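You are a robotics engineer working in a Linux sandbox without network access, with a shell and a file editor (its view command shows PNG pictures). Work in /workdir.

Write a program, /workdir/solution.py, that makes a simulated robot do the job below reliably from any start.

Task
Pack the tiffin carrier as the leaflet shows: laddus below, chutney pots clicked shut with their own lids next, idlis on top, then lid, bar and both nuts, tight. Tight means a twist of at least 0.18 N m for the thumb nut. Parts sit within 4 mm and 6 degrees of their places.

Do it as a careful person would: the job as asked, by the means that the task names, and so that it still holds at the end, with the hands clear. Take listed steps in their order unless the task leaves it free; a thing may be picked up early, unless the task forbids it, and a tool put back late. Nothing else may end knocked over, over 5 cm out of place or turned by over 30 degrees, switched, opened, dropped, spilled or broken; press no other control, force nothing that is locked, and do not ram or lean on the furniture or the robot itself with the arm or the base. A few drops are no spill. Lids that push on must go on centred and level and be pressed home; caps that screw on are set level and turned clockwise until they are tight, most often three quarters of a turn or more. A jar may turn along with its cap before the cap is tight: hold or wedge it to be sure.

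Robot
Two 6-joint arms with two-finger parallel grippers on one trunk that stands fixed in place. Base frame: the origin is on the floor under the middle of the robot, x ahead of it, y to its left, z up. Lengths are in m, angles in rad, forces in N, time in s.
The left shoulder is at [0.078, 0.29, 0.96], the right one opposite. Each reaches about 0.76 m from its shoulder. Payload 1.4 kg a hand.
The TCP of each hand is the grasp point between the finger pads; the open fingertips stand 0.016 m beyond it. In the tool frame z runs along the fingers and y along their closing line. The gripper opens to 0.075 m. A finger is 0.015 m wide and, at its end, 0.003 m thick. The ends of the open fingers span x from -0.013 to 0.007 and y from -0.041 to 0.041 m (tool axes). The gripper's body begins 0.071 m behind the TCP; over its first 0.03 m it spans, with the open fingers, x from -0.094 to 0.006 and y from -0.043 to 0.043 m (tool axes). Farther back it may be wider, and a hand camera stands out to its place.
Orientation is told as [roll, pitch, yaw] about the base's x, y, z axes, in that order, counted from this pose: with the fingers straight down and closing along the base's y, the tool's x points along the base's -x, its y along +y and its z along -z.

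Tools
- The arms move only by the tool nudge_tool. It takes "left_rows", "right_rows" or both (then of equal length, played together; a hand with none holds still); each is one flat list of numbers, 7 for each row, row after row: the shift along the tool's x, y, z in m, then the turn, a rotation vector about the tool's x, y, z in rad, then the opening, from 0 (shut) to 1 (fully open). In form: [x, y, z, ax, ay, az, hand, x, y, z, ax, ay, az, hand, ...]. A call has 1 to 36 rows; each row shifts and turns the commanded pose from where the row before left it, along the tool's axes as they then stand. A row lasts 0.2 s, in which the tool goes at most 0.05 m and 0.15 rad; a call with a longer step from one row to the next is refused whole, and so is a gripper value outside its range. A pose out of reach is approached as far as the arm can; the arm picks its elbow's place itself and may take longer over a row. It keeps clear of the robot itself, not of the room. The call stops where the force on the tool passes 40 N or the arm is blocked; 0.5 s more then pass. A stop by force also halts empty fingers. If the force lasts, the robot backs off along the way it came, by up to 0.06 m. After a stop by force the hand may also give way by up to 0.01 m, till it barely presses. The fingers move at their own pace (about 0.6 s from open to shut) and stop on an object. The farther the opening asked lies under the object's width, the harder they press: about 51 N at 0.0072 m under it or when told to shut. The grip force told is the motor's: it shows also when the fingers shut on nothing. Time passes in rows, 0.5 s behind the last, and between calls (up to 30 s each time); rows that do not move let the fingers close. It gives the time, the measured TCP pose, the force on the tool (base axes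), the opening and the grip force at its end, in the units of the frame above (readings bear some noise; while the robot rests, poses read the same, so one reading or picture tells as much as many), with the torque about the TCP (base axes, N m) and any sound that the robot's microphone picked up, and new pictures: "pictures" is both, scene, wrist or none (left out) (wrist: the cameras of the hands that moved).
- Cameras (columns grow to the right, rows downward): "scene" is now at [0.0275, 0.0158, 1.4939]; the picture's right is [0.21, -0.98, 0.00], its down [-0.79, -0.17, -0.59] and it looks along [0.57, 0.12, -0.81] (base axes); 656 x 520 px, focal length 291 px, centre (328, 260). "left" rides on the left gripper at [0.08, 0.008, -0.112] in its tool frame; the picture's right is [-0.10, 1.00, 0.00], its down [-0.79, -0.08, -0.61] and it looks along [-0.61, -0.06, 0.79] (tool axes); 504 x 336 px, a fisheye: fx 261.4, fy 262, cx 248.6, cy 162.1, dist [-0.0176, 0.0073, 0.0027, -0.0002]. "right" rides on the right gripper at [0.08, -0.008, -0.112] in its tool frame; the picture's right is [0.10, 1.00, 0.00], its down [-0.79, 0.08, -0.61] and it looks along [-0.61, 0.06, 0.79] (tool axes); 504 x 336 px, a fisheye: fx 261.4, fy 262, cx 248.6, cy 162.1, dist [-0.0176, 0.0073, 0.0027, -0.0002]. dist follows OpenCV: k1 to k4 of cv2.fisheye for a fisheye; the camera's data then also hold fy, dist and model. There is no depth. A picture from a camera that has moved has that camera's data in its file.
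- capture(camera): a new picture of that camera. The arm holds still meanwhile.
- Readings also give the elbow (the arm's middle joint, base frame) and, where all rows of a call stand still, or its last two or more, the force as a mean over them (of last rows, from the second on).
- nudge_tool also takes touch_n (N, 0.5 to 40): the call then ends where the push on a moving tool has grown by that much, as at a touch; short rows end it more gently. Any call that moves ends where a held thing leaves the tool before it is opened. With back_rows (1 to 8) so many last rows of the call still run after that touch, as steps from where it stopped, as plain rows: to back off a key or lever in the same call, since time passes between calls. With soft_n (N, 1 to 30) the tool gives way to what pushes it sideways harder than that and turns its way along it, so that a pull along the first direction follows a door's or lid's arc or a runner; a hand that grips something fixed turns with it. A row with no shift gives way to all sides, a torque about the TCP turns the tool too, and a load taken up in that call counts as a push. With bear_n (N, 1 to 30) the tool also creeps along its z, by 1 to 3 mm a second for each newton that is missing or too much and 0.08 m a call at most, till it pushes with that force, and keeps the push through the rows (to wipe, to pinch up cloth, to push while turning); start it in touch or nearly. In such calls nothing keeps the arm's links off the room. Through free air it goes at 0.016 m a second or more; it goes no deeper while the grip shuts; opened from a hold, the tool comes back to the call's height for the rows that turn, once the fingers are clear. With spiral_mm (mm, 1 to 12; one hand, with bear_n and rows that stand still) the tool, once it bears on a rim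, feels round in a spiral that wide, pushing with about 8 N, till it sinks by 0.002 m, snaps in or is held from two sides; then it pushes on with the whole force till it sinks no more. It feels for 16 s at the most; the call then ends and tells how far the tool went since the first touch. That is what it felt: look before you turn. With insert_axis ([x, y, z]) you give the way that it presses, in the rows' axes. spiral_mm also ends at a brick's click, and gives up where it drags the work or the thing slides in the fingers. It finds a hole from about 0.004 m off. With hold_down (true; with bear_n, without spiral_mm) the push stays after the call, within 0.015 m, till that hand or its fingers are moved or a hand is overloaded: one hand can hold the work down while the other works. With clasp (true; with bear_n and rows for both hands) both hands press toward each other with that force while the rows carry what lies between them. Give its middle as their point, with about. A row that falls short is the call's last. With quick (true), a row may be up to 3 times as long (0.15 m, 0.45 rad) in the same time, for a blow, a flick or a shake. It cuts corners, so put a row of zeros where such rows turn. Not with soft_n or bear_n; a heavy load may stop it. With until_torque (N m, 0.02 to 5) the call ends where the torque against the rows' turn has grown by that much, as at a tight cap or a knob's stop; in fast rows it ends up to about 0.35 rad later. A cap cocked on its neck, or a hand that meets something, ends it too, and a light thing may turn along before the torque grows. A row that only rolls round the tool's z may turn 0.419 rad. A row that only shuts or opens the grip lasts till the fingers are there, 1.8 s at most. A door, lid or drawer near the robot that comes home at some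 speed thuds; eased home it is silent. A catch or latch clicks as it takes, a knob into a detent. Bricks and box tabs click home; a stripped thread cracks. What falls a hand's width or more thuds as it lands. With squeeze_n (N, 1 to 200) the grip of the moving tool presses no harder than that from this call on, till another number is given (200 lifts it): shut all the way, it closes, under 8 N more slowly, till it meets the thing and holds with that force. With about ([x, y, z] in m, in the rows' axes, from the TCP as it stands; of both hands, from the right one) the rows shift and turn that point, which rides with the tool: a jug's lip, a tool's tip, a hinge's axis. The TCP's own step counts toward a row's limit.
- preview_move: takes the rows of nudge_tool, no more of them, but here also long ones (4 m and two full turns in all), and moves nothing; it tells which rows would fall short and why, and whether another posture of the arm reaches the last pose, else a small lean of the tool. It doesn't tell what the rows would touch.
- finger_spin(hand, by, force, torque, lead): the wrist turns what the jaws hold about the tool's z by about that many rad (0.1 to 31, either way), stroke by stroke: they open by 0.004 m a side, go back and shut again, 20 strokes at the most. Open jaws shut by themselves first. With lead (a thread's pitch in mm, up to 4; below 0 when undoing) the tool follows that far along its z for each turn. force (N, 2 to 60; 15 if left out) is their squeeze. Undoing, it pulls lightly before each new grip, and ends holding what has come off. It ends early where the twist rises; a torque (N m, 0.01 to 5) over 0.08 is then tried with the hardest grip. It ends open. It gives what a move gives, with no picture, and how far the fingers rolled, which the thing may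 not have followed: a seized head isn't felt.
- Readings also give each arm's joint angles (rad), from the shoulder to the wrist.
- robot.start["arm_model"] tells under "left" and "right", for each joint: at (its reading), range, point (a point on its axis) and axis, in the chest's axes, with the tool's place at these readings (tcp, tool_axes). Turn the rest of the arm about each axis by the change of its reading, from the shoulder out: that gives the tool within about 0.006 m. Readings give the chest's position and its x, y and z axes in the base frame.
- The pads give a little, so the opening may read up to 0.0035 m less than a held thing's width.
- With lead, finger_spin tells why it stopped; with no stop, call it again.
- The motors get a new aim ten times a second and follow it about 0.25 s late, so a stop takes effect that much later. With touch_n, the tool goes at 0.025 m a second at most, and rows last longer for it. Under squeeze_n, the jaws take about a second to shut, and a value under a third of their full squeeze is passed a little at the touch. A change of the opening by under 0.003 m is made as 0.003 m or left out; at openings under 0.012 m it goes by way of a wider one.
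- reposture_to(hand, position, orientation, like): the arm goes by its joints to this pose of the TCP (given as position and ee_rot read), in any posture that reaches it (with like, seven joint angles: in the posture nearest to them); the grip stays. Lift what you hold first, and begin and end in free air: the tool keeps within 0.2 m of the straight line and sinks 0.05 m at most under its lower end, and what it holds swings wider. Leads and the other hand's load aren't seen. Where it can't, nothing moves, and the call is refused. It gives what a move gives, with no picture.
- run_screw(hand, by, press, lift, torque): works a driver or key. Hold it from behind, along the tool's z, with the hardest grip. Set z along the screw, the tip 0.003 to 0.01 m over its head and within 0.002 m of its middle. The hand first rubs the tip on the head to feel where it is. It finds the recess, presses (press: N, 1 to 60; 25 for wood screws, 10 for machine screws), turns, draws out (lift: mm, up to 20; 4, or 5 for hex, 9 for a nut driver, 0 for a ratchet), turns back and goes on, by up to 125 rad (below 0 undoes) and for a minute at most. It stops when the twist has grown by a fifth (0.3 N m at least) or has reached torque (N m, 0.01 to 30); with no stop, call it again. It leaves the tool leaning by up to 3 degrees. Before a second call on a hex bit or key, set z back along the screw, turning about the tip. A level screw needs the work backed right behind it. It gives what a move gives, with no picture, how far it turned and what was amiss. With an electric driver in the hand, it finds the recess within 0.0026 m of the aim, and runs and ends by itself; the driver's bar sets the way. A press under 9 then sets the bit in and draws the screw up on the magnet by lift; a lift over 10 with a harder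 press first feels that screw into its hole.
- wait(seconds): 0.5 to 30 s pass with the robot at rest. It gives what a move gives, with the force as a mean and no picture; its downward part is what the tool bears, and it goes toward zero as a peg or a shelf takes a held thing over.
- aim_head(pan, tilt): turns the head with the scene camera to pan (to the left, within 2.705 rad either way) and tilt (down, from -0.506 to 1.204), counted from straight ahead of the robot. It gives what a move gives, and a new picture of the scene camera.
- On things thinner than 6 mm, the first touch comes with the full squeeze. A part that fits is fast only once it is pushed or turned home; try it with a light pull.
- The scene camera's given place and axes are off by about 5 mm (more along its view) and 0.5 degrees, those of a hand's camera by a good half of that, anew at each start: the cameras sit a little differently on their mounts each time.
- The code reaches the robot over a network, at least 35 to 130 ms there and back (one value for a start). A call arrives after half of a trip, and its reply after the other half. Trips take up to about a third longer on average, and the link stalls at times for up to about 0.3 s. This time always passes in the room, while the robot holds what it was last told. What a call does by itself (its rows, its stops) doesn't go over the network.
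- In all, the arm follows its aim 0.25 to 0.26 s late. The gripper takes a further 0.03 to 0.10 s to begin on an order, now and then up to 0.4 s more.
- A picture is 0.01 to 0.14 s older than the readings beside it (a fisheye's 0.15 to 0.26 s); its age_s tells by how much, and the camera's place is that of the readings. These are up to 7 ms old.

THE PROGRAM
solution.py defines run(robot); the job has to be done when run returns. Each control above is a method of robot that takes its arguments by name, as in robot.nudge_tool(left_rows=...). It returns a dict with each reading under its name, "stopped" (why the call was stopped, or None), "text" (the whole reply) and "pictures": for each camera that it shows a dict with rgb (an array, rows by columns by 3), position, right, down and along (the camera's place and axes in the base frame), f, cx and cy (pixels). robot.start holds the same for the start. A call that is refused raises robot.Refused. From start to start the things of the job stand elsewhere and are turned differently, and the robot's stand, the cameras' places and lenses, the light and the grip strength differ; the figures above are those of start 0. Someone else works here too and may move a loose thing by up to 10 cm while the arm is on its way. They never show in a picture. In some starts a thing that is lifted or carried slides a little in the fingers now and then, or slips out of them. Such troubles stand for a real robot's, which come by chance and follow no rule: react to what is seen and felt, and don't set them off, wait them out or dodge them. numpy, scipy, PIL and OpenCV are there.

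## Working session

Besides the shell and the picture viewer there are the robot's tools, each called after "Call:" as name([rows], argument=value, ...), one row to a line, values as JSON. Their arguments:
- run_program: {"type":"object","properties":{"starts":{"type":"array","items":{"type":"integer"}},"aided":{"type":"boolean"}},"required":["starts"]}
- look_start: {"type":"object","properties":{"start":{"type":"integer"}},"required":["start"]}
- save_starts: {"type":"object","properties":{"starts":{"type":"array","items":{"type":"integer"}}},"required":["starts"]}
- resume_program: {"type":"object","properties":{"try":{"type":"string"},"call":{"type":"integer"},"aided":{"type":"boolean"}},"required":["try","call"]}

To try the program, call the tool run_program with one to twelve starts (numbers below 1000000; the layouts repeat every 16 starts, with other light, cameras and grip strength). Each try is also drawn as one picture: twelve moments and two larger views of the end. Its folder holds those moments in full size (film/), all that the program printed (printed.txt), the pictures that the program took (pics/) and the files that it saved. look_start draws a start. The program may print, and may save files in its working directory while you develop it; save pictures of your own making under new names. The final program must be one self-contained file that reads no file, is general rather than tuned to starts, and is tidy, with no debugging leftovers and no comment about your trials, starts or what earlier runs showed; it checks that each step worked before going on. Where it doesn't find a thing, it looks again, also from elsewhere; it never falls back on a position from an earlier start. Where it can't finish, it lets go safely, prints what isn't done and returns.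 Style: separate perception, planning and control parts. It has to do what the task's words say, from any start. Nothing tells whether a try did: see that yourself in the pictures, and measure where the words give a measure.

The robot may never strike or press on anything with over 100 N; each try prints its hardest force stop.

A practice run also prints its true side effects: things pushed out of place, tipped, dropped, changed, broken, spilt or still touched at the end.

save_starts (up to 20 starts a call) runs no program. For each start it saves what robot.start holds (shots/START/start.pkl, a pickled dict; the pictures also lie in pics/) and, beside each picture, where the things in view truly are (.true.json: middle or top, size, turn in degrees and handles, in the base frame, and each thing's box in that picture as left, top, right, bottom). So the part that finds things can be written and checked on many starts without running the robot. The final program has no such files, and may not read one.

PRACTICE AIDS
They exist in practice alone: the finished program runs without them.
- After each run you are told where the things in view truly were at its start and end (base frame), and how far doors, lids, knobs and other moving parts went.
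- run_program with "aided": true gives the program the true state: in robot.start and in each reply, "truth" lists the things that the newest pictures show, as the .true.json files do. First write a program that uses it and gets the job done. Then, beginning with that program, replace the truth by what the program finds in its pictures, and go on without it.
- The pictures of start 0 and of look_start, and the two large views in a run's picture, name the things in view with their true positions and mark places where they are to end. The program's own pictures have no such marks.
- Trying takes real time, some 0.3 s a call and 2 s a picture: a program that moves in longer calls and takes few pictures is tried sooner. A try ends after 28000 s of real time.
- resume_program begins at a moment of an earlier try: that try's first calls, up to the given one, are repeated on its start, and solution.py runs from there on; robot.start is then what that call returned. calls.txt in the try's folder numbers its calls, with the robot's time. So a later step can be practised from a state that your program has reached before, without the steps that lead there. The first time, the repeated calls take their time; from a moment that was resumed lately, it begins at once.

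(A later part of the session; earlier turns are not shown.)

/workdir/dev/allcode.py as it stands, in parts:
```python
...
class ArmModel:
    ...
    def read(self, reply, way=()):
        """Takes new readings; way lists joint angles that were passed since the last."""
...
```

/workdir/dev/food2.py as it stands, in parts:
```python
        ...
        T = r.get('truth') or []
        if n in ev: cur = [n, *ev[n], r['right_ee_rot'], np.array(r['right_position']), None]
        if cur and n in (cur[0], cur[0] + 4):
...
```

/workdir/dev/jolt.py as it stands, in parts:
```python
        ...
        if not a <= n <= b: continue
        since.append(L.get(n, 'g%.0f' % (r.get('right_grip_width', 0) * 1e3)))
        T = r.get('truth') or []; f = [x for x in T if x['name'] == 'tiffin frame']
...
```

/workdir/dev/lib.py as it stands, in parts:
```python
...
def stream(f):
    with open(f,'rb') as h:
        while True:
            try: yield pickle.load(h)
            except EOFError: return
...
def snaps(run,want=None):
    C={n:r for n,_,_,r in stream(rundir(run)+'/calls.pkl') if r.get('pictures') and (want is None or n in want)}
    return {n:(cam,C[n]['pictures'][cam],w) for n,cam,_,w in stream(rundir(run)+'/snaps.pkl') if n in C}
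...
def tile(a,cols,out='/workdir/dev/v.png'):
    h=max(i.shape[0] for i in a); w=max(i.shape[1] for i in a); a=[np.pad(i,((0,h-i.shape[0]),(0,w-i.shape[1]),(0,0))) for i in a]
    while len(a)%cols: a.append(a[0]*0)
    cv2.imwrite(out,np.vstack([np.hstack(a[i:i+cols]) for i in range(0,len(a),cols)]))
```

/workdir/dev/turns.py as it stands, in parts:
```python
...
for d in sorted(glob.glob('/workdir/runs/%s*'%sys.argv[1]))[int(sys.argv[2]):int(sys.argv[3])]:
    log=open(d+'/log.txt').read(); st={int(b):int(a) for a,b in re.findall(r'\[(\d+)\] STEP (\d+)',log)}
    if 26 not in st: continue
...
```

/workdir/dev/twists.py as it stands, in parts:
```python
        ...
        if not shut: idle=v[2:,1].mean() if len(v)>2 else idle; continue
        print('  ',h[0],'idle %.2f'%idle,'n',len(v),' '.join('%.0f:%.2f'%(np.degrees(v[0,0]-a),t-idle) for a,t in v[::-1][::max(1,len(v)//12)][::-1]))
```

```bash
cd /workdir && export OMP_NUM_THREADS=1 OPENBLAS_NUM_THREADS=1 && python3 - <<'E'
exec(open('/workdir/dev/lib.py').read())
last=None
for n,name,kw,r in stream('/workdir/runs/032_start41/calls.pkl'):
    if n>274 and r.get('truth'):
        v=[(x['name'],x['centre'],x['yaw'],x['tilt']) for x in r['truth'] if x['name']=='chutney pot' and x['centre'][0]>.35 or 'pot lid' in x['name']]
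        if v!=last: print(n,name,v)
        last=v
E
sed -n 260,430p src/e_world.py
```

```text
275 nudge_tool [('chutney pot', [0.475, -0.276, 0.757], -89.0, 0)]
279 nudge_tool [('chutney pot', [0.474, -0.276, 0.758], -89.0, 0)]
280 nudge_tool [('chutney pot', [0.472, -0.276, 0.793], -89.0, 0)]
282 nudge_tool [('chutney pot', [0.488, -0.267, 0.757], -149.0, 180)]
            return
        if best.share >= GOOD_SHARE:
            thing.sight = "seen"
            thing.credit += 1
            self.fuse(picture, thing, best)
        elif best.share < 0.35:
            thing.sight = "missed"
            thing.credit -= 1

    def regain(self, picture, thing, spread, about_pose=None, sinking=False):
        """Looks for a thing in a wider range round where it should be; if sinking, it can only be lower down."""
        before, sight, share, place = self.state(), thing.sight, thing.share, self.where(thing)
        self.loosen([thing], spread, about_pose)
        self.track(picture, thing, 10)
        x, y, z = (self.where(thing) - place)[:3, 3]
        if thing.sight != "seen" or thing.share < 0.55 + 0.45 * share or sinking and -z < max(np.hypot(x, y), 0.002):
            self.restore(before)
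            thing.sight, thing.share = sight, share

    def fuse(self, picture, thing, sighting):
        def linearised():
            miss = move_of(inverse(self.where(thing)) @ self.camera(picture) @ sighting.pose)
            H = sighting.rows @ self.relative_motion(thing, self.camera_motion(picture))
            return sighting.rows @ miss + sighting.rest, H, H @ self.doubt @ H.T + np.eye(len(H))

        miss, H, S = linearised()
        if miss @ np.linalg.solve(S, miss) > 30:
            if thing.holder and sighting.share < CLEAR_SHARE:
                return
            if thing.holder:
                self.loosen([thing], 4 * SLIDE, self.arms[thing.holder].tool())
            elif thing.packed:
                self.loosen(self.group(thing), on_level(0.002, 0.02))
                self.loosen([thing], all_round(0.0005, 0.005) * (not isinstance(thing.part, Frame)))
            elif not isinstance(thing.part, Tray):
                self.loosen([thing], on_level(0.003, 0.03 if thing.part.period else 0.0))
            miss, H, S = linearised()
        noise = max(1.0, miss @ np.linalg.solve(S, miss) / 12)
        x = np.zeros(len(self.doubt))
        for _ in range(2):
            miss, H, S = linearised()
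            gain = np.linalg.solve(S + (noise ** 2 - 1) * np.eye(len(H)), H @ self.doubt).T
            step = gain @ (miss + H @ x) - x
            self.correct(step)
            x += step
        self.doubt -= gain @ H @ self.doubt
        self.doubt = (self.doubt + self.doubt.T) / 2

    # ---- finding things afresh ----

    def top_view(self, picture, colour, centre, half):
        """Cells on a level through the centre: their places, which have the colour, which are in view."""
        ticks = np.arange(-half, half, CELL)
        places = (grid(ticks, ticks, [0.0]) + centre).reshape(len(ticks), len(ticks), 3)
        seen = apply(inverse(self.camera(picture)), places)
        at = picture.pixel(seen)
        free = picture.is_free(at) & (seen[..., 2] > 0.02)
        return places, np.float32(free & picture.has_colour(at, colour)), np.float32(free)

    def find_trays(self, picture):
        """Poses of the trays that show in the picture."""
        places, purple, _ = self.top_view(picture, "purple", np.array([0.55, 0.0, TABLE_Z + TRAY_RIM]), 0.85)
        purple = cv2.morphologyEx(np.uint8(purple), cv2.MORPH_OPEN, np.ones((3, 3), np.uint8))
        labels, count = ndimage.label(ndimage.binary_closing(purple, iterations=3))
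        poses = []
        for label in range(1, count + 1):
            points = np.float32(places[labels == label][:, :2])
            if len(points) * CELL ** 2 > 0.025:
                (x, y), size, angle = cv2.minAreaRect(points)
                if 0.27 < min(size) and max(size) < 0.38:
                    poses.append(flat_pose(x, y, TABLE_Z, wrap(np.radians(angle), np.pi / 2)))
        return poses

    def patches(self, picture, part, centre, half):
        """Places and turns at which a patch of the part's colour has about its shape, the best first."""
        places, coloured, free = self.top_view(picture, part.colour, centre + EZ * part.face, half + 0.09)
        cans = np.array(part.cans(), float)
        size = int((np.abs(cans[:, 0]) + cans[:, 3]).max() / CELL) + 6
        cells = grid(*[np.arange(-size, size + 1) * CELL] * 2, [0.0])
        yaws = np.arange(0, part.period, np.pi / 18) if part.period else [0.0]
        scores = []
        for yaw in yaws:
            local = cells @ turn(EZ * yaw)
            outside = (np.linalg.norm(local[:, None, :2] - cans[:, :2], axis=2) - cans[:, 3]).min(1)
            score = 0.0
            for sign, kernel in ((1, (outside < 0) & (outside > -0.025)), (-1, (outside > 0.003) & (outside < 0.011))):
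                kernel = np.float32(kernel.reshape(2 * size + 1, -1)) / kernel.sum()
                score += sign * cv2.filter2D(coloured, -1, kernel) / np.maximum(cv2.filter2D(free, -1, kernel), 0.6)
            scores.append(score)
        best = np.max(scores, 0)
        near = np.abs(places - centre)[..., :2].max(-1) < half
        peaks = np.argwhere(near & (best > 0.22) & (best >= ndimage.maximum_filter(best, 11)))
        peaks = sorted(map(tuple, peaks), key=lambda cell: -best[cell])[:10]
        return [(places[cell], yaws[np.argmax([score[cell] for score in scores])]) for cell in peaks]

    def is_vacant(self, part, T):
        return not any(self.overlaps(part, T, other.part, other.pose) for other in self.things
                       if not (other.lost or other.holder))

    def find(self, picture, part, centre, half, level=None):
        """Poses at which a part that is not yet known shows near a place, the clearest first."""
        level_at = self.ground if level is None else lambda point: level
        found = []
        for place, yaw in self.patches(picture, part, np.r_[centre[:2], level_at(centre)], half):
            T = flat_pose(*place[:2], level_at(place), yaw)
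            if not self.is_vacant(part, T):
                continue
            camera, shown = self.camera(picture), self.shown(picture, part, T, [])
            if shown.sum() < 0.4 * len(shown):
                continue
            doubt = np.diag(np.array([0.004, 0.004, 0.001, 0.004, 0.004, 0.1 if part.period else 0.0]) ** 2)
            sighting = Sighting(picture, part, inverse(camera) @ T, doubt, shown, lenient=False)
            if sighting.share > 0.6 and sighting.expected > 0.4 * len(shown) and sighting.marks >= FEWEST_POINTS:
                T = camera @ sighting.pose
                found.append((sighting.support, flat_pose(*T[:2, 3], level_at(place), yaw_of(T))))
        return [T for _, T in sorted(found, key=lambda pair: -pair[0])]

    def refind(self, picture, thing, half=0.13, centre=None):
        """Looks for a thing that may have been moved; the carrier moves as a whole."""
        carrying, old = thing.packed and thing.part.period, thing.pose
        group = self.group(thing) if carrying else [thing]
        for member in group:
            member.lost = True
        found = self.find(picture, thing.part, old[:3, 3] if centre is None else centre, half,
                          old[2, 3] if carrying else None)
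        deck, level = (None, None) if found else self.deck(thing.part)
        if deck:
            found = self.find(picture, thing.part, deck.pose[:3, 3], deck.part.radius, level)
            found = [T for T in found if is_over(T, deck)]
        for member in group:
            member.lost = False
        if found:
            new = min(found[0] @ thing.part.turns(), key=lambda T: gap(T, old)[1])
            if carrying:
                for member in group:
                    member.pose = new @ inverse(old) @ member.pose
                self.loosen(group, first_spread(thing.part))
            else:
                self.put(thing, new, first_spread(thing.part), deck)
            self.track(picture, thing)
        return bool(found)

    @staticmethod
    def overlaps(part, T, other, other_T):
        if isinstance(other, Tray) or not -other.height + 0.005 < other_T[2, 3] - T[2, 3] < part.height - 0.005:
            return False
        return any(np.linalg.norm((apply(other_T, [x, y, 0]) - T[:3, 3])[:2]) < 0.8 * (r + part.radius)
                   for x, y, _, r, _, _ in other.cans() if not (other.height > part.height + 0.01 and r > 0.05
                                                                and T[2, 3] > other_T[2, 3] + 0.001))

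    def seat_evidence(self, picture, tin):
        """Positive where a tin shows the two seats of the pots, negative where it shows dividers."""
        T = inverse(self.camera(picture)) @ self.where(tin)
        eye = inverse(T)[:3, 3]
        seats = [ring(np.array([s * SEAT_X, 0, SEAT_H]), SEAT_R, "steel", 40) for s in (1, -1)]
        walls = [line(-0.05 * a + EZ * DIVIDER_H, 0.05 * a + EZ * DIVIDER_H, b, "steel", 40)
                 for a, b in ((EX, EY), (EY, EX))]
        means = []
        for points, _, out, _ in (joined(seats), joined(walls)):
            strength, free = picture.line_strength(apply(T, points), out @ T[:3, :3].T)
            free &= ~hidden(points, eye, np.array(tin.part.cans()), 0.001)
            if free.sum() < 20:
                return 0.0
            means.append(np.median(strength[free]))
        return float(means[0] - means[1])
```

```bash
cd /workdir && export OMP_NUM_THREADS=1 OPENBLAS_NUM_THREADS=1 && python3 - <<'E'
exec(open('/workdir/dev/lib.py').read())
import re
out=[]
for n,name,kw,r in stream('/workdir/runs/032_start41/calls.pkl'):
    if n in (280,282,283,284): print(n,r['clock'],r['right_position'],r['right_grip_width'],r['right_grasp_force'],r['text'].split('\n')[0][:80],[l for l in r['text'].split('\n') if 'heard' in l])
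    if n in (281,287,291,296,301,322) and r.get('pictures'):
        im=cv2.rotate(np.asarray(r['pictures']['right']['rgb'])[...,::-1].copy(),cv2.ROTATE_180); im=(255*(im/255.)**.75).astype(np.uint8); cv2.putText(im,str(n),(5,18),0,.6,(0,255,255),2); out.append(im)
tile(out,3)
for d in sorted(glob.glob('/workdir/runs/032*')):
    for l in open(d+'/log.txt'):
        if 'PROBE' in l:
            name,sense,idle,o,t0,t1,t2=eval(l.split('PROBE ')[1])
            def ny(t):
                f=[x for x in t if x[0]=='ame']; N=sorted([x for x in t if x[0]=='nut'],key=lambda x:-x[2])
                return '/'.join('%.0f'%((x[1]-f[0][1])%360) for x in N)+' f%.0f'%f[0][1] if f else '?'
            print(d[-2:],name[0],'%+d'%sense,' '.join('%.0f:%.2f'%a for a in (o if len(o)<9 else o[:4]+o[4:][::-1][::max(1,len(o)//6)][::-1])),'|',ny(t1),'>',ny(t2))
E
grep -h "heard" runs/032*/log.txt | sed 's/.*heard/heard/' | cut -c1-50 | sort | uniq -c
```

```text
280 611.1 [0.4721, -0.2779, 0.8073] 0.0415 9.9 clock: 611.1 []
282 615.1 [0.3761, -0.1579, 0.847] 0.0187 0.0 clock: 615.1 []
283 615.9 [0.3763, -0.1582, 0.847] 0.0058 0.0 clock: 615.9 []
284 621.5 [0.3491, 0.0465, 0.8842] 0.0 38.5 clock: 621.5 []
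10 l -1 -0:-0.22 -1:-0.27 -3:-0.28 -4:-0.23 -5:-0.28 -13:-0.22 -19:-0.22 -27:-0.19 -34:-0.16 -41:-0.21 | 40/165 f-39 > 72/165 f-38
10 l +1 0:0.18 2:0.24 3:0.26 4:0.25 10:0.28 21:0.28 32:0.33 43:0.37 54:0.41 66:0.48 | 71/165 f-38 > 9/167 f-40
10 l +1 0:0.14 1:0.34 2:0.44 3:0.46 8:0.47 19:0.48 31:0.55 42:0.57 54:0.41 67:0.19 | 8/166 f-39 > 331/170 f-43
10 l +1 0:0.16 1:0.28 3:0.25 4:0.21 9:0.26 18:0.56 30:0.61 43:0.30 54:0.35 64:0.66 | 331/170 f-43 > 317/173 f-47
10 r -1 -0:-0.17 -0:-0.41 -1:-0.58 -2:-0.63 -3:-0.63 -11:-0.48 -19:-0.30 -27:-0.25 -33:-0.50 -39:-0.59 | 317/173 f-47 > 315/180 f-46
10 r +1 0:0.16 2:0.17 3:0.24 4:0.29 9:0.44 19:0.58 32:0.37 44:0.20 53:0.58 66:0.35 | 315/181 f-47 > 320/173 f-55
12 l -1 -0:-0.18 -1:-0.31 -2:-0.45 -3:-0.48 -4:-0.49 -11:-0.38 -18:-0.39 -26:-0.36 -33:-0.34 -40:-0.34 | 233/357 f-43 > 268/355 f-40
12 l +1 0:0.10 1:0.27 2:0.29 4:0.32 9:0.35 20:0.37 31:0.48 42:0.58 54:0.49 65:0.57 | 268/355 f-40 > 223/357 f-42
12 l +1 0:0.14 0:0.36 1:0.46 3:0.50 4:0.48 7:0.66 11:0.71 15:0.77 19:0.76 23:0.84 | 224/357 f-42 > 211/1 f-46
12 r -1 -0:-0.12 -1:-0.38 -2:-0.37 -4:-0.34 -5:-0.31 -13:-0.27 -20:-0.24 -27:-0.20 -34:-0.23 -42:-0.22 | 212/1 f-46 > 212/41 f-45
12 r +1 0:0.14 1:0.18 3:0.19 4:0.18 10:0.21 21:0.25 32:0.30 43:0.36 54:0.41 65:0.44 | 213/41 f-45 > 216/339 f-47
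12 r +1 0:0.18 0:0.42 1:0.52 3:0.52 8:0.52 20:0.54 31:0.56 42:0.63 53:0.69 64:0.69 | 216/339 f-47 > 222/283 f-52
12 r +1 0:0.15 0:0.38 1:0.53 2:0.68 6:0.70 10:0.73 14:0.75 18:0.74 22:0.77 26:0.81 | 222/283 f-51 > 224/261 f-54
14 l -1 -0:-0.17 -1:-0.38 -2:-0.42 -3:-0.45 -5:-0.43 -12:-0.33 -19:-0.34 -27:-0.30 -34:-0.28 -41:-0.25 | 238/337 f-43 > 277/336 f-42
14 l +1 0:0.17 2:0.26 3:0.26 4:0.30 10:0.26 20:0.33 32:0.41 42:0.49 53:0.56 64:0.66 | 278/337 f-43 > 222/341 f-47
14 l +1 0:0.26 0:0.42 1:0.55 2:0.63 4:0.68 8:0.72 12:0.76 16:0.77 21:0.81 | 221/340 f-46 > 208/342 f-49
14 r -1 -0:-0.21 -1:-0.40 -2:-0.40 -3:-0.43 -5:-0.39 -12:-0.37 -20:-0.34 -27:-0.29 -34:-0.27 -42:-0.24 | 209/342 f-49 > 208/20 f-48
14 r +1 0:0.26 2:0.30 3:0.28 4:0.28 9:0.29 20:0.36 31:0.45 43:0.47 55:0.34 66:0.43 | 208/20 f-48 > 213/337 f-53
14 r +1 0:0.20 2:0.25 2:0.27 4:0.36 8:0.51 20:0.48 31:0.51 42:0.52 53:0.61 64:0.65 | 213/337 f-52 > 216/286 f-55
14 r +1 0:0.23 0:0.39 1:0.54 2:0.68 7:0.64 21:0.34 31:0.49 41:0.76 52:0.74 65:0.47 | 216/286 f-55 > 219/264 f-58
15 l +1 0:0.14 1:0.31 2:0.34 4:0.28 10:0.26 21:0.34 32:0.35 43:0.42 54:0.46 65:0.56 | 348/220 f-32 > 287/222 f-33
15 l +1 0:0.19 0:0.41 1:0.50 2:0.48 9:0.55 18:0.59 28:0.63 37:0.79 49:0.58 57:0.88 | 287/222 f-33 > 261/228 f-39
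15 l -1 -0:-0.17 -1:-0.38 -2:-0.48 -2:-0.54 -4:-0.58 -11:-0.53 -19:-0.50 -26:-0.49 -33:-0.44 -41:-0.41 | 260/228 f-38 > 293/226 f-34
15 r +1 -0:0.21 0:0.45 1:0.53 2:0.58 5:0.64 9:0.70 13:0.71 17:0.70 21:0.84 | 293/226 f-34 > 297/211 f-39
15 r -1 -0:-0.18 -0:-0.39 -1:-0.53 -2:-0.65 -3:-0.71 -10:-0.63 -18:-0.62 -26:-0.53 -33:-0.52 -41:-0.43 | 297/211 f-38 > 294/248 f-35
21 l +1 0:0.25 1:0.26 2:0.31 4:0.35 9:0.38 20:0.40 31:0.43 42:0.42 54:0.53 64:0.57 | 196/130 f128 > 146/135 f122
21 l +1 0:0.23 0:0.41 1:0.53 2:0.61 8:0.63 18:0.70 29:0.76 44:0.24 54:0.53 67:0.14 | 145/135 f123 > 119/137 f120
23 l +1 0:0.18 1:0.25 3:0.27 4:0.28 10:0.32 21:0.34 32:0.36 43:0.37 54:0.47 65:0.50 | 33/183 f-47 > 332/185 f-49
23 l +1 0:0.26 0:0.46 2:0.51 3:0.57 8:0.54 19:0.60 29:0.66 41:0.70 54:0.49 65:0.53 | 332/185 f-49 > 297/191 f-55
23 l +1 0:0.28 1:0.36 2:0.42 4:0.43 5:0.50 7:0.56 9:0.72 11:0.74 14:0.81 | 297/191 f-55 > 293/193 f-57
23 l -1 -0:-0.20 -1:-0.41 -1:-0.53 -2:-0.66 -3:-0.67 -10:-0.62 -18:-0.62 -25:-0.49 -32:-0.49 -40:-0.41 | 294/193 f-57 > 329/191 f-54
23 r +1 0:0.16 1:0.36 1:0.53 2:0.65 6:0.68 10:0.71 14:0.77 18:0.80 22:0.80 | 329/192 f-54 > 332/175 f-57
23 r -1 -0:-0.17 -0:-0.37 -1:-0.56 -2:-0.69 -3:-0.70 -11:-0.68 -18:-0.62 -26:-0.53 -33:-0.52 -41:-0.44 | 332/175 f-57 > 331/213 f-56
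32 l -1 -0:-0.20 -1:-0.34 -2:-0.47 -3:-0.41 -4:-0.45 -11:-0.45 -19:-0.40 -26:-0.35 -33:-0.35 -41:-0.28 | 289/279 f-49 > 319/277 f-45
32 l +1 0:0.22 1:0.32 2:0.33 4:0.37 9:0.40 21:0.42 32:0.35 43:0.49 54:0.61 65:0.69 | 319/277 f-45 > 275/278 f-46
42 l -1 -0:-0.17 -2:-0.25 -3:-0.27 -4:-0.34 -6:-0.25 -13:-0.28 -20:-0.24 -27:-0.27 -35:-0.24 -42:-0.19 | 41/163 f-42 > 78/162 f-41
42 l +1 0:0.12 2:0.27 3:0.27 4:0.22 10:0.31 21:0.27 32:0.32 44:0.34 55:0.32 66:0.42 | 78/162 f-41 > 14/162 f-42
42 l +1 0:0.15 1:0.39 2:0.45 3:0.46 9:0.44 20:0.49 30:0.54 42:0.59 53:0.63 64:0.71 | 14/162 f-42 > 318/167 f-47
42 l +1 -0:0.21 0:0.37 1:0.56 2:0.65 3:0.63 4:0.76 5:0.73 7:0.78 8:0.82 9:0.81 | 318/167 f-47 > 312/167 f-48
42 r -1 -0:-0.24 -1:-0.47 -1:-0.61 -2:-0.70 -3:-0.78 -11:-0.75 -18:-0.69 -26:-0.64 -33:-0.61 -41:-0.54 | 312/167 f-47 > 310/201 f-44
42 r +1 0:0.27 0:0.39 1:0.56 2:0.59 9:0.68 17:0.57 25:0.50 30:0.69 37:0.73 44:0.80 | 310/201 f-44 > 313/179 f-47
44 l -1 -0:-0.19 -0:-0.41 -2:-0.44 -3:-0.38 -5:-0.37 -12:-0.36 -19:-0.35 -26:-0.29 -34:-0.23 -41:-0.21 | 246/329 f-41 > 284/327 f-39
44 l +1 0:0.15 1:0.23 3:0.27 4:0.26 10:0.30 20:0.33 32:0.39 42:0.43 52:0.59 64:0.66 | 284/327 f-39 > 234/333 f-45
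44 l +1 0:0.22 0:0.41 1:0.50 2:0.63 7:0.70 19:0.64 33:0.20 42:0.49 54:0.58 67:0.18 | 233/332 f-44 > 218/334 f-47
44 l +1 0:0.28 1:0.38 2:0.33 4:0.32 10:0.30 18:0.61 30:0.67 42:0.43 54:0.41 64:0.72 | 218/335 f-47 > 208/340 f-53
44 r -1 -0:-0.25 -1:-0.38 -2:-0.40 -3:-0.45 -5:-0.42 -12:-0.40 -19:-0.34 -27:-0.26 -34:-0.20 -41:-0.25 | 208/340 f-53 > 208/19 f-52
44 r +1 0:0.26 2:0.27 3:0.30 4:0.28 10:0.28 21:0.33 32:0.36 43:0.42 54:0.47 65:0.52 | 209/20 f-53 > 211/332 f-56
44 r +1 0:0.21 0:0.40 1:0.48 3:0.55 8:0.55 20:0.59 30:0.58 42:0.56 54:0.32 66:0.24 | 212/332 f-56 > 214/297 f-59
44 r +1 0:0.21 0:0.36 2:0.41 4:0.36 10:0.26 20:0.64 30:0.69 43:0.53 56:0.27 65:0.59 | 215/298 f-59 > 217/281 f-63
46 l -1 -0:-0.24 -1:-0.42 -2:-0.50 -3:-0.46 -5:-0.43 -12:-0.42 -19:-0.34 -27:-0.31 -34:-0.29 -42:-0.20 | 236/343 f-42 > 277/342 f-41
46 l +1 0:0.16 2:0.25 3:0.22 4:0.27 10:0.26 21:0.36 32:0.39 42:0.49 53:0.57 64:0.62 | 277/343 f-41 > 220/349 f-47
47 l +1 0:0.23 1:0.34 2:0.36 3:0.36 9:0.39 20:0.42 31:0.46 44:0.28 54:0.49 65:0.60 | 319/231 f-28 > 274/233 f-30
47 l +1 0:0.21 1:0.34 2:0.37 3:0.41 8:0.54 18:0.59 29:0.64 42:0.53 55:0.25 65:0.57 | 274/233 f-30 > 247/235 f-34
     22 heard: snap']
```

View /workdir/dev/v.png

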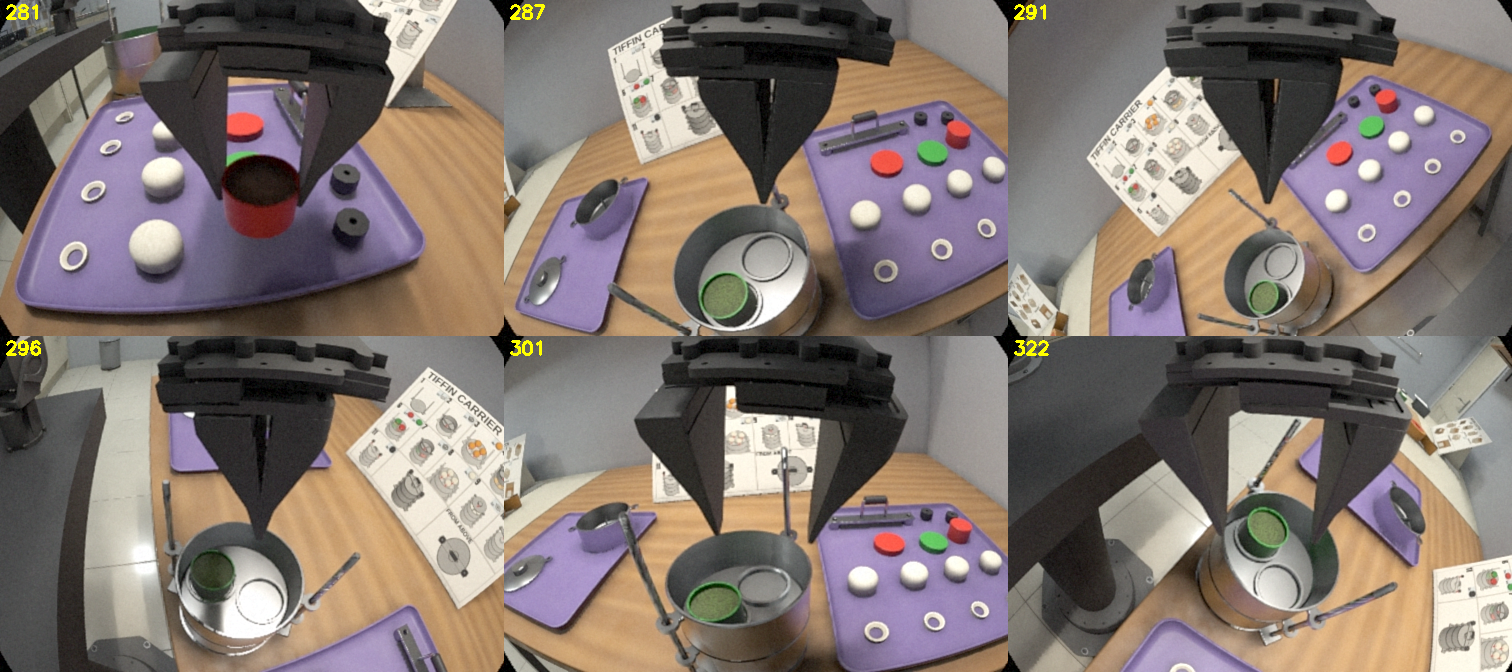

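```bash
cd /workdir && ls && wc -l src/*.py && cat build.sh && cat src/g_control.py
```

```text
build.sh
dev
pics
runs
shots
solution.py
src
start0
   170 src/a_geometry.py
   221 src/b_arm.py
   328 src/c_parts.py
   250 src/d_picture.py
   426 src/e_world.py
   356 src/f_plan.py
   364 src/g_control.py
   110 src/h_job.py
   287 src/i_steps.py
   283 src/j_pack.py
  2795 total
#!/bin/sh
# dev build: ./build.sh dev NAME  (NAME = function in dev/trial.py) ; final: ./build.sh
cd /workdir
cat src/[a-z]_*.py > dev/allcode.py
if [ "$1" = dev ]; then
printf 'import sys; sys.path.insert(0, "/workdir/dev")\nimport harness\ndef run(robot): harness.main(robot, "%s")\n' "$2" > solution.py
else cp dev/allcode.py solution.py; fi
python3 -m pyflakes dev/allcode.py 2>/dev/null || python3 -m py_compile dev/allcode.py
# =====================================================================================
# Control. The joints are soft and stick: long moves lead each joint by its friction,
# and the last millimetre is made with short pulses.
# =====================================================================================

STIFFNESS = np.array([80.0, 80.0, 80.0, 10.0, 10.0, 10.0])
LAG = np.array([0.0, 0.0, 0.0, 0.08, 0.08, 0.08])
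ROW_TIME, MOST_ROWS, ROW_DIGITS = 0.2, 36, 4
ROW_STEP = np.array([0.046, 0.138])     # the longest shift and turn in one row
JOINT_SETS = grid(*[[0, 1]] * 6)[1:]


class Friction:
    """Learns for each joint how far its aim must lead it: a bias, and a band to either side."""

    def __init__(self, kin):
        self.kin = kin
        self.state = np.zeros((6, 2))
        self.doubt = np.tile(np.eye(2) * 0.005 ** 2, (6, 1, 1))
        self.stick = np.zeros((6, 3))       # what a pulse needs on top of that, by its direction

    def band(self, q):
        torques = np.abs(self.kin.weight_torques(q))
        return np.array([0.008, 0.005, 0.010, 0.019, 0.019, 0.015]) + torques * [0, 0.0022, 0.001, 0.004, 0.004, 0]

    def lead(self, q, side):
        return self.state[:, 0] + side * (self.band(q) + self.state[:, 1])

    def pulse(self, q, step):
        side = np.sign(step)
        return self.lead(q, 1.1 * side) + side * self.stick[np.arange(6), side.astype(int)] + step / 0.9

    def learn_move(self, q, side, lead, travel):
        self.doubt += np.diag([(0.0003 + 0.002 * travel) ** 2, (0.0002 + 0.0015 * travel) ** 2])
        self.stick *= np.exp(-20 * travel)
        H = np.stack([np.ones(6), side], 1)
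        spread = np.einsum("jab,jb->ja", self.doubt, H)
        gain = spread / ((spread * H).sum(1) + 0.002 ** 2)[:, None] * np.abs(side)[:, None]
        self.state += gain * np.clip(lead - self.lead(q, side), -0.008, 0.008)[:, None]
        self.doubt -= gain[:, :, None] * spread[:, None, :]

    def learn_pulse(self, step, moved):
        side = np.sign(step)
        short = side * (step - moved)
        short = np.where(side * moved < 0.4 * np.abs(step), np.maximum(short, 0.0025), short)
        index = np.arange(6), side.astype(int)
        change = 0.55 * np.abs(side) * np.clip(short, -0.006, 0.006)
        self.stick[index] = np.clip(self.stick[index] + change, -0.012, 0.014)


class Tolerance:
    """How exactly a point that rides with the hand is to be placed."""

    def __init__(self, across, height, lean, yaw, down=-EZ):
        self.limits = np.array([across, across, height, lean, lean, yaw])
        self.weights = np.diag(1 / self.limits)
        self.weights[:2, 2] = down[:2] / across

    def along(self, down):
        """The same, for a point that will go on down at a slant."""
        return Tolerance(*self.limits[[0, 2, 3, 5]], down)

    def error(self, at, goal, point):
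        shift = apply(goal, point) - apply(at, point)
        return self.weights @ np.r_[shift, turn_vector(goal[:3, :3] @ at[:3, :3].T)]

    def allows(self, at, goal, point):
        error = self.error(at, goal, point)
        return max(np.hypot(*error[:2]), *np.abs(error[2:])) < 1


class Hand:
    def __init__(self, robot, world, planner, name):
        self.robot, self.world, self.planner, self.name = robot, world, planner, name
        self.arm = world.arms[name]
        self.friction = Friction(self.arm.kin)
        self.aim = self.arm.q       # joint angles of the commanded pose
        self.rounding = np.eye(4)   # by which the commanded pose differs from that of the aim
        self.in_step = False        # whether aim is known to be what the robot was told
        self.opening = MAX_OPENING  # as commanded
        self.squeeze = FULL_SQUEEZE
        self.reply = robot.start
        self.pinching = False       # whether the fingers are shut on something
        self.clicked = False        # whether a lid has been heard to snap shut
        self.way_out = None         # height to which the hand must rise before it goes anywhere else

    @property
    def at(self):
        return self.arm.tool()

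    @property
    def width(self):
        return self.arm.opening

    @property
    def held(self):
        return next((thing for thing in self.world.things if thing.holder == self.name), None)

    # ---- calls ----

    def take_readings(self, reply, way=()):
        self.reply = reply
        self.clicked |= "snap" in reply["text"]
        for name, arm in self.world.arms.items():
            arm.read(reply, way if name == self.name else ())

    def synchronise(self):
        """Makes the commanded pose a known one: where the hand is."""
        T = self.arm.kin.tool(self.arm.q)
        c = [float(v) for v in hand_coordinates(T)]
        self.aim, self.rounding = self.arm.q, np.eye(4)
        try:
            self.take_readings(self.robot.reposture_to(hand=self.name, position=c[:3], orientation=c[3:],
                                                       like=[float(v) for v in np.insert(self.arm.q, 2, 0.0)]))
            self.in_step = True
        except self.robot.Refused:
            self.in_step = False

    def in_rows(self, first, last):
        """Joint angles from the first to the last, with no more than a row's step from each to the next."""
        count = 1
        while True:
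            between = np.linspace(first, last, count + 1)
            T = self.arm.kin.tool(between)
            excess = np.max([gap(*pair) for pair in zip(T, T[1:])] / ROW_STEP)
            if excess < 1:
                return between
            count = int(count * excess) + 1

    def send(self, aims, way=(), **options):
        """Plays joint aims, one a row. Raises a Setback if the robot stops short."""
        limits, rows, last, rounding = self.arm.kin.limits, [], self.aim, self.rounding
        for aim in np.clip(aims, limits[:, 0] + 0.003, limits[:, 1] - 0.003):
            between = self.in_rows(last, aim)
            T = self.arm.kin.tool(between)
            for before, after, passed in zip(T, T[1:], between[1:]):
                row = np.round(move_of(inverse(before @ rounding) @ after), ROW_DIGITS)
                rounding = inverse(after) @ before @ rounding @ small_move(row)
                rows.append((row, passed, rounding))
            last = aim
        batches = np.array_split(np.arange(len(rows)), (len(rows) - 1) // MOST_ROWS + 1)
        for batch in batches:
            flat = [float(v) for i in batch for v in (*rows[i][0], self.opening / MAX_OPENING)]
            try:
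                reply = self.robot.nudge_tool(**{self.name + "_rows": flat}, **options)
            except self.robot.Refused as refusal:
                self.in_step = False
                raise Setback(f"the {self.name} hand's move was refused: {refusal}")
            short = "out of reach" in reply["text"] or "commanded pose is now" in reply["text"]
            stopped = reply["stopped"] or short and "it fell short"
            self.take_readings(reply, way if batch is batches[-1] and not stopped else ())
            self.aim, self.rounding = rows[batch[-1]][1:]
            self.pinching = self.opening == 0 and self.width > 0.003
            if stopped:
                self.aim, self.in_step = self.arm.q, False
                raise Stopped(f"the {self.name} hand was stopped: {stopped}")
            if self.has_lost_load():
                raise Setback(f"the {self.held} slipped out of the {self.name} hand")

    # ---- moves ----

    def exert(self, q, force, point):
        """Lead of the joints with which a point of the hand pushes with a force."""
        T, P, A = self.arm.kin.chain(q)
        lever = (T[..., :3, :3] @ point + T[..., :3, 3])[..., None, :] - P
        return (np.cross(lever, force) * A).sum(-1) / STIFFNESS

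    def bearing_load(self, q):
        """Lead of the joints that carries what the hand holds."""
        thing = self.held
        return self.exert(q, thing.part.weight * EZ, thing.pose[:3, 3]) if thing else 0 * q

    def relaxed(self, q):
        """The aim at which no joint strains against its friction."""
        return q + self.friction.lead(q, 0) + self.bearing_load(q)

    def joint_way(self, poses):
        """The readings that take the real hand through poses."""
        arm, way, flank = self.arm, [self.arm.q], self.arm.side
        for T in poses:
            flank = arm.side_after(flank, arm.solve(T, flank) - way[-1])
            way.append(arm.solve(T, flank))
            if arm.kin.slack(way[-1]) < -0.07:
                raise Setback(f"the {self.name} hand cannot reach that far")
        return np.array(way)

    def follow(self, poses, free=True):
        """Takes the real hand through poses, one a row; free says that it touches nothing."""
        self.follow_joints(self.joint_way(poses), free)

    def aims_along(self, way):
        """A smoothed way, the side toward which each joint moves on it, and the aims that lead along it."""
        way = np.vstack([way, way[-1], way[-1]])
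        way[1:-1] = (way[:-2] + 2 * way[1:-1] + way[2:]) / 4
        steps, sides = np.diff(way, axis=0), [np.zeros(6)]
        for before, step in zip([steps[0], *steps], steps):
            turning = (before * sides[-1] > 0.003) & (step * sides[-1] < 0)
            sides.append(np.clip(sides[-1] + np.where(turning, 0, step / 0.0015), -1, 1))
        way, sides = way[1:], np.array(sides[1:])
        return way, sides, way + self.friction.lead(way, sides) + self.bearing_load(way) + LAG * steps / ROW_TIME

    def follow_joints(self, way, free=True):
        before, (way, sides, aims) = self.arm.q, self.aims_along(way)
        steps = np.diff(way, axis=0, prepend=[before])
        self.send(np.vstack([aims, aims[-1], self.relaxed(way[-1])]), way[:-4])
        steady = (np.abs(sides[-7:].sum(0)) == len(sides[-7:])) & (np.abs(steps[-8:].sum(0)) > 0.006) & free
        self.friction.learn_move(self.arm.q, sides[-1] * steady, aims[-1] - self.bearing_load(way[-1]) - self.arm.q,
                                 min(np.linalg.norm(way[-1] - before), 1.0))

    def go(self, goal, pace=0.028):
        """Goes to a pose by a clear way."""
        self.come_out()
        opening = max(self.width, self.opening)
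        way = self.planner.route(self.name, self.arm.within_reach(goal), opening)
        self.follow(self.planner.timed(self.name, way, opening, pace))

    def straight(self, goal, pace=0.012, free=True):
        way = np.array([hand_coordinates(self.at), hand_coordinates(self.arm.within_reach(goal))])
        self.follow(self.planner.timed(self.name, way, self.width, pace), free)

    def swing(self, point):
        """How a point of the hand moves with the shoulder's pitch."""
        T, P, A = self.arm.kin.chain(self.arm.q)
        return np.cross(A[1], apply(T, point) - P[1])

    def dip(self, depth, point):
        """Lowers a point of the hand by the shoulder alone, so that the other joints stay where they are."""
        steps = np.linspace(0, -depth / self.swing(point)[2], int(abs(depth) / 0.002) + 2)
        self.follow_joints(self.arm.q + steps[:, None] * np.eye(6)[1], False)

    def before_dip(self, goal, depth, point):
        """The pose from which a dip of this depth leads to a goal."""
        _, P, A = self.arm.kin.chain(self.arm.q)
        return turned_about(goal, P[1], A[1] * depth / self.swing(point)[2])

    def spin(self, angle, point, push=0.0, **options):
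        """Turns the hand about the upright through one of its points, pushing down; it stays strained."""
        start, steps = self.at, np.r_[0.3, np.ones(int(abs(angle) / 0.125)), 0.5, 0.2]
        poses = [turned_about(start, apply(start, point), EZ * angle * t) for t in np.cumsum(steps) / steps.sum()]
        way, _, aims = self.aims_along(self.joint_way(poses))
        self.send(aims + self.exert(way, -EZ * push, point), way[:-3], **options)

    def twist(self, point):
        """Clockwise torque of the motors about the upright through a point of the hand, their friction included."""
        lever = -self.at[:3, :3] @ point
        return self.reply[self.name + "_torque"][2] + np.cross(lever, self.reply[self.name + "_ft_force"])[2]

    def wind(self, point, step, count):
        """Turns clockwise about the upright through a point in small steps, and yields the twist after each."""
        start = self.at
        way = self.joint_way([turned_about(start, apply(start, point), -EZ * step * (i + 1)) for i in range(count)])
        for q in way[1:]:
            self.send([q + self.friction.lead(q, np.clip((q - way[0]) / 0.004, -1, 1))] * 2)
            yield self.twist(point)

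    def relax(self):
        if not self.in_step:
            self.synchronise()
        self.send([self.relaxed(self.arm.q)])

    def pulse(self, step):
        """Moves joints by a few mrad; those whose step is zero stay put."""
        before = self.arm.q
        aim = before + self.friction.pulse(before, step) + self.bearing_load(before)
        self.send([aim, aim, self.relaxed(before + step)])
        self.friction.learn_pulse(step, self.arm.q - before)

    def best_step(self, error, tolerance, point):
        """The pulse that leaves the least error, seeing that each joint that moves adds scatter."""
        arm = self.arm
        T, P, A = arm.kin.chain(arm.q)
        J = tolerance.weights @ np.vstack([np.cross(A, apply(T, point) - P).T, A.T])
        weights = (J ** 2).sum(0)
        Js = J * JOINT_SETS[:, None, :]
        steps = np.linalg.solve(Js.transpose(0, 2, 1) @ Js + np.diag(0.02 * weights), (error @ Js)[..., None])[..., 0]
        scatter = 0.0007 ** 2 * JOINT_SETS + (0.25 * steps) ** 2
        costs = ((error - steps @ J.T) ** 2).sum(1) + (weights * scatter).sum(1)
        step = np.clip(steps[costs.argmin()], -0.015, 0.015)
        return step + (arm.side_after(arm.side, np.sign(step)) - arm.side) * arm.errors[ArmModel.PLAY]

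    def settle(self, goal, tolerance, point=np.zeros(3), tries=12):
        """Corrects the pose till a point of the hand is within the tolerance."""
        goal, stick, stuck = self.arm.within_reach(goal), self.friction.stick.copy(), 0
        while True:
            error = tolerance.error(self.at, goal, point)
            if tolerance.allows(self.at, goal, point):
                return True
            if stuck == 2:
                self.friction.stick = stick
            if stuck == 2 or tries == 0:
                return False
            self.pulse(self.best_step(error, tolerance, point))
            left, tries = np.linalg.norm(tolerance.error(self.at, goal, point)), tries - 1
            stuck = stuck + 1 if left > max(0.8 * np.linalg.norm(error), 3) else 0

    def set_grip(self, opening, squeeze=FULL_SQUEEZE):
        if not self.in_step:
            self.synchronise()
        self.opening = float(np.clip(opening, 0.0, MAX_OPENING))
        options = {} if squeeze == self.squeeze else {"squeeze_n": squeeze}
        self.squeeze = squeeze
        self.send([self.aim] * 2, **options)

    def look(self, tries=1):
        picture = self.world.develop(self.name, self.robot.capture(camera=self.name)["pictures"][self.name])
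        self.world.observe(picture, tries)
        return picture

    # ---- holding ----

    def bringing(self, T):
        """The pose of the hand that brings what it holds to T."""
        return T @ inverse(self.held.pose)

    def has_lost_load(self):
        return bool(self.held) and self.width < 0.4 * self.held.part.width

    def grips(self, part):
        return max(part.width - 0.006, 0.4 * part.width) < self.width < part.width + 0.004

    def shut_on(self, thing, hold):
        """Shuts the fingers, which draws the thing to their middle."""
        self.set_grip(0.0, thing.part.squeeze)
        if not self.grips(thing.part):
            raise Setback(f"the {self.name} hand did not get hold of the {thing}")
        thing.home = thing.home if thing.packed else thing.pose
        thing.packed = isinstance(thing.part, Frame)
        self.world.hand_over(thing, self.name)
        thing.pose = shifted(thing.pose, -EY * (thing.pose @ hold)[1, 3])
        self.world.loosen([thing], np.array([0.0004, 0.001, 0.0004, 0.03, 0.015, 0.03]), self.at)

    def let_go(self):
        """Opens the fingers; where they are hemmed in, a little higher up, so that they do not wedge."""
        thing = self.held
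        opening = max(self.width, thing.part.width) + thing.part.release
        self.world.hand_over(thing, None)
        self.relax()
        for _ in range(4):
            self.set_grip(opening, self.squeeze)
            if self.width > opening - 0.0007:
                return
            self.set_grip(min(self.width - 0.001, opening - 0.003), self.squeeze)
            self.rise(0.004)

    def rise(self, height):
        self.straight(shifted(self.at, EZ * height))

    def come_out(self):
        """Lets go of what the fingers pinch but are not to carry, and rises from where they have reached into."""
        if not self.in_step:
            self.synchronise()
        if self.pinching and not self.held:
            self.relax()
            self.set_grip(self.width + 0.012, self.squeeze)
        if self.way_out is not None:
            self.rise(max(self.way_out - self.at[2, 3], 0.003))
            self.way_out = None

    def press(self, force, point):
        """Pushes down with a point of the hand and eases off again."""
        q, shares = self.arm.q, (0.15, 0.3, 0.5, 0.7, 0.85, 1, 1, 1, 0.6, 0.3, 0)
        self.send(self.relaxed(q) + np.outer(shares, self.exert(q, -EZ * force, point)))
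```

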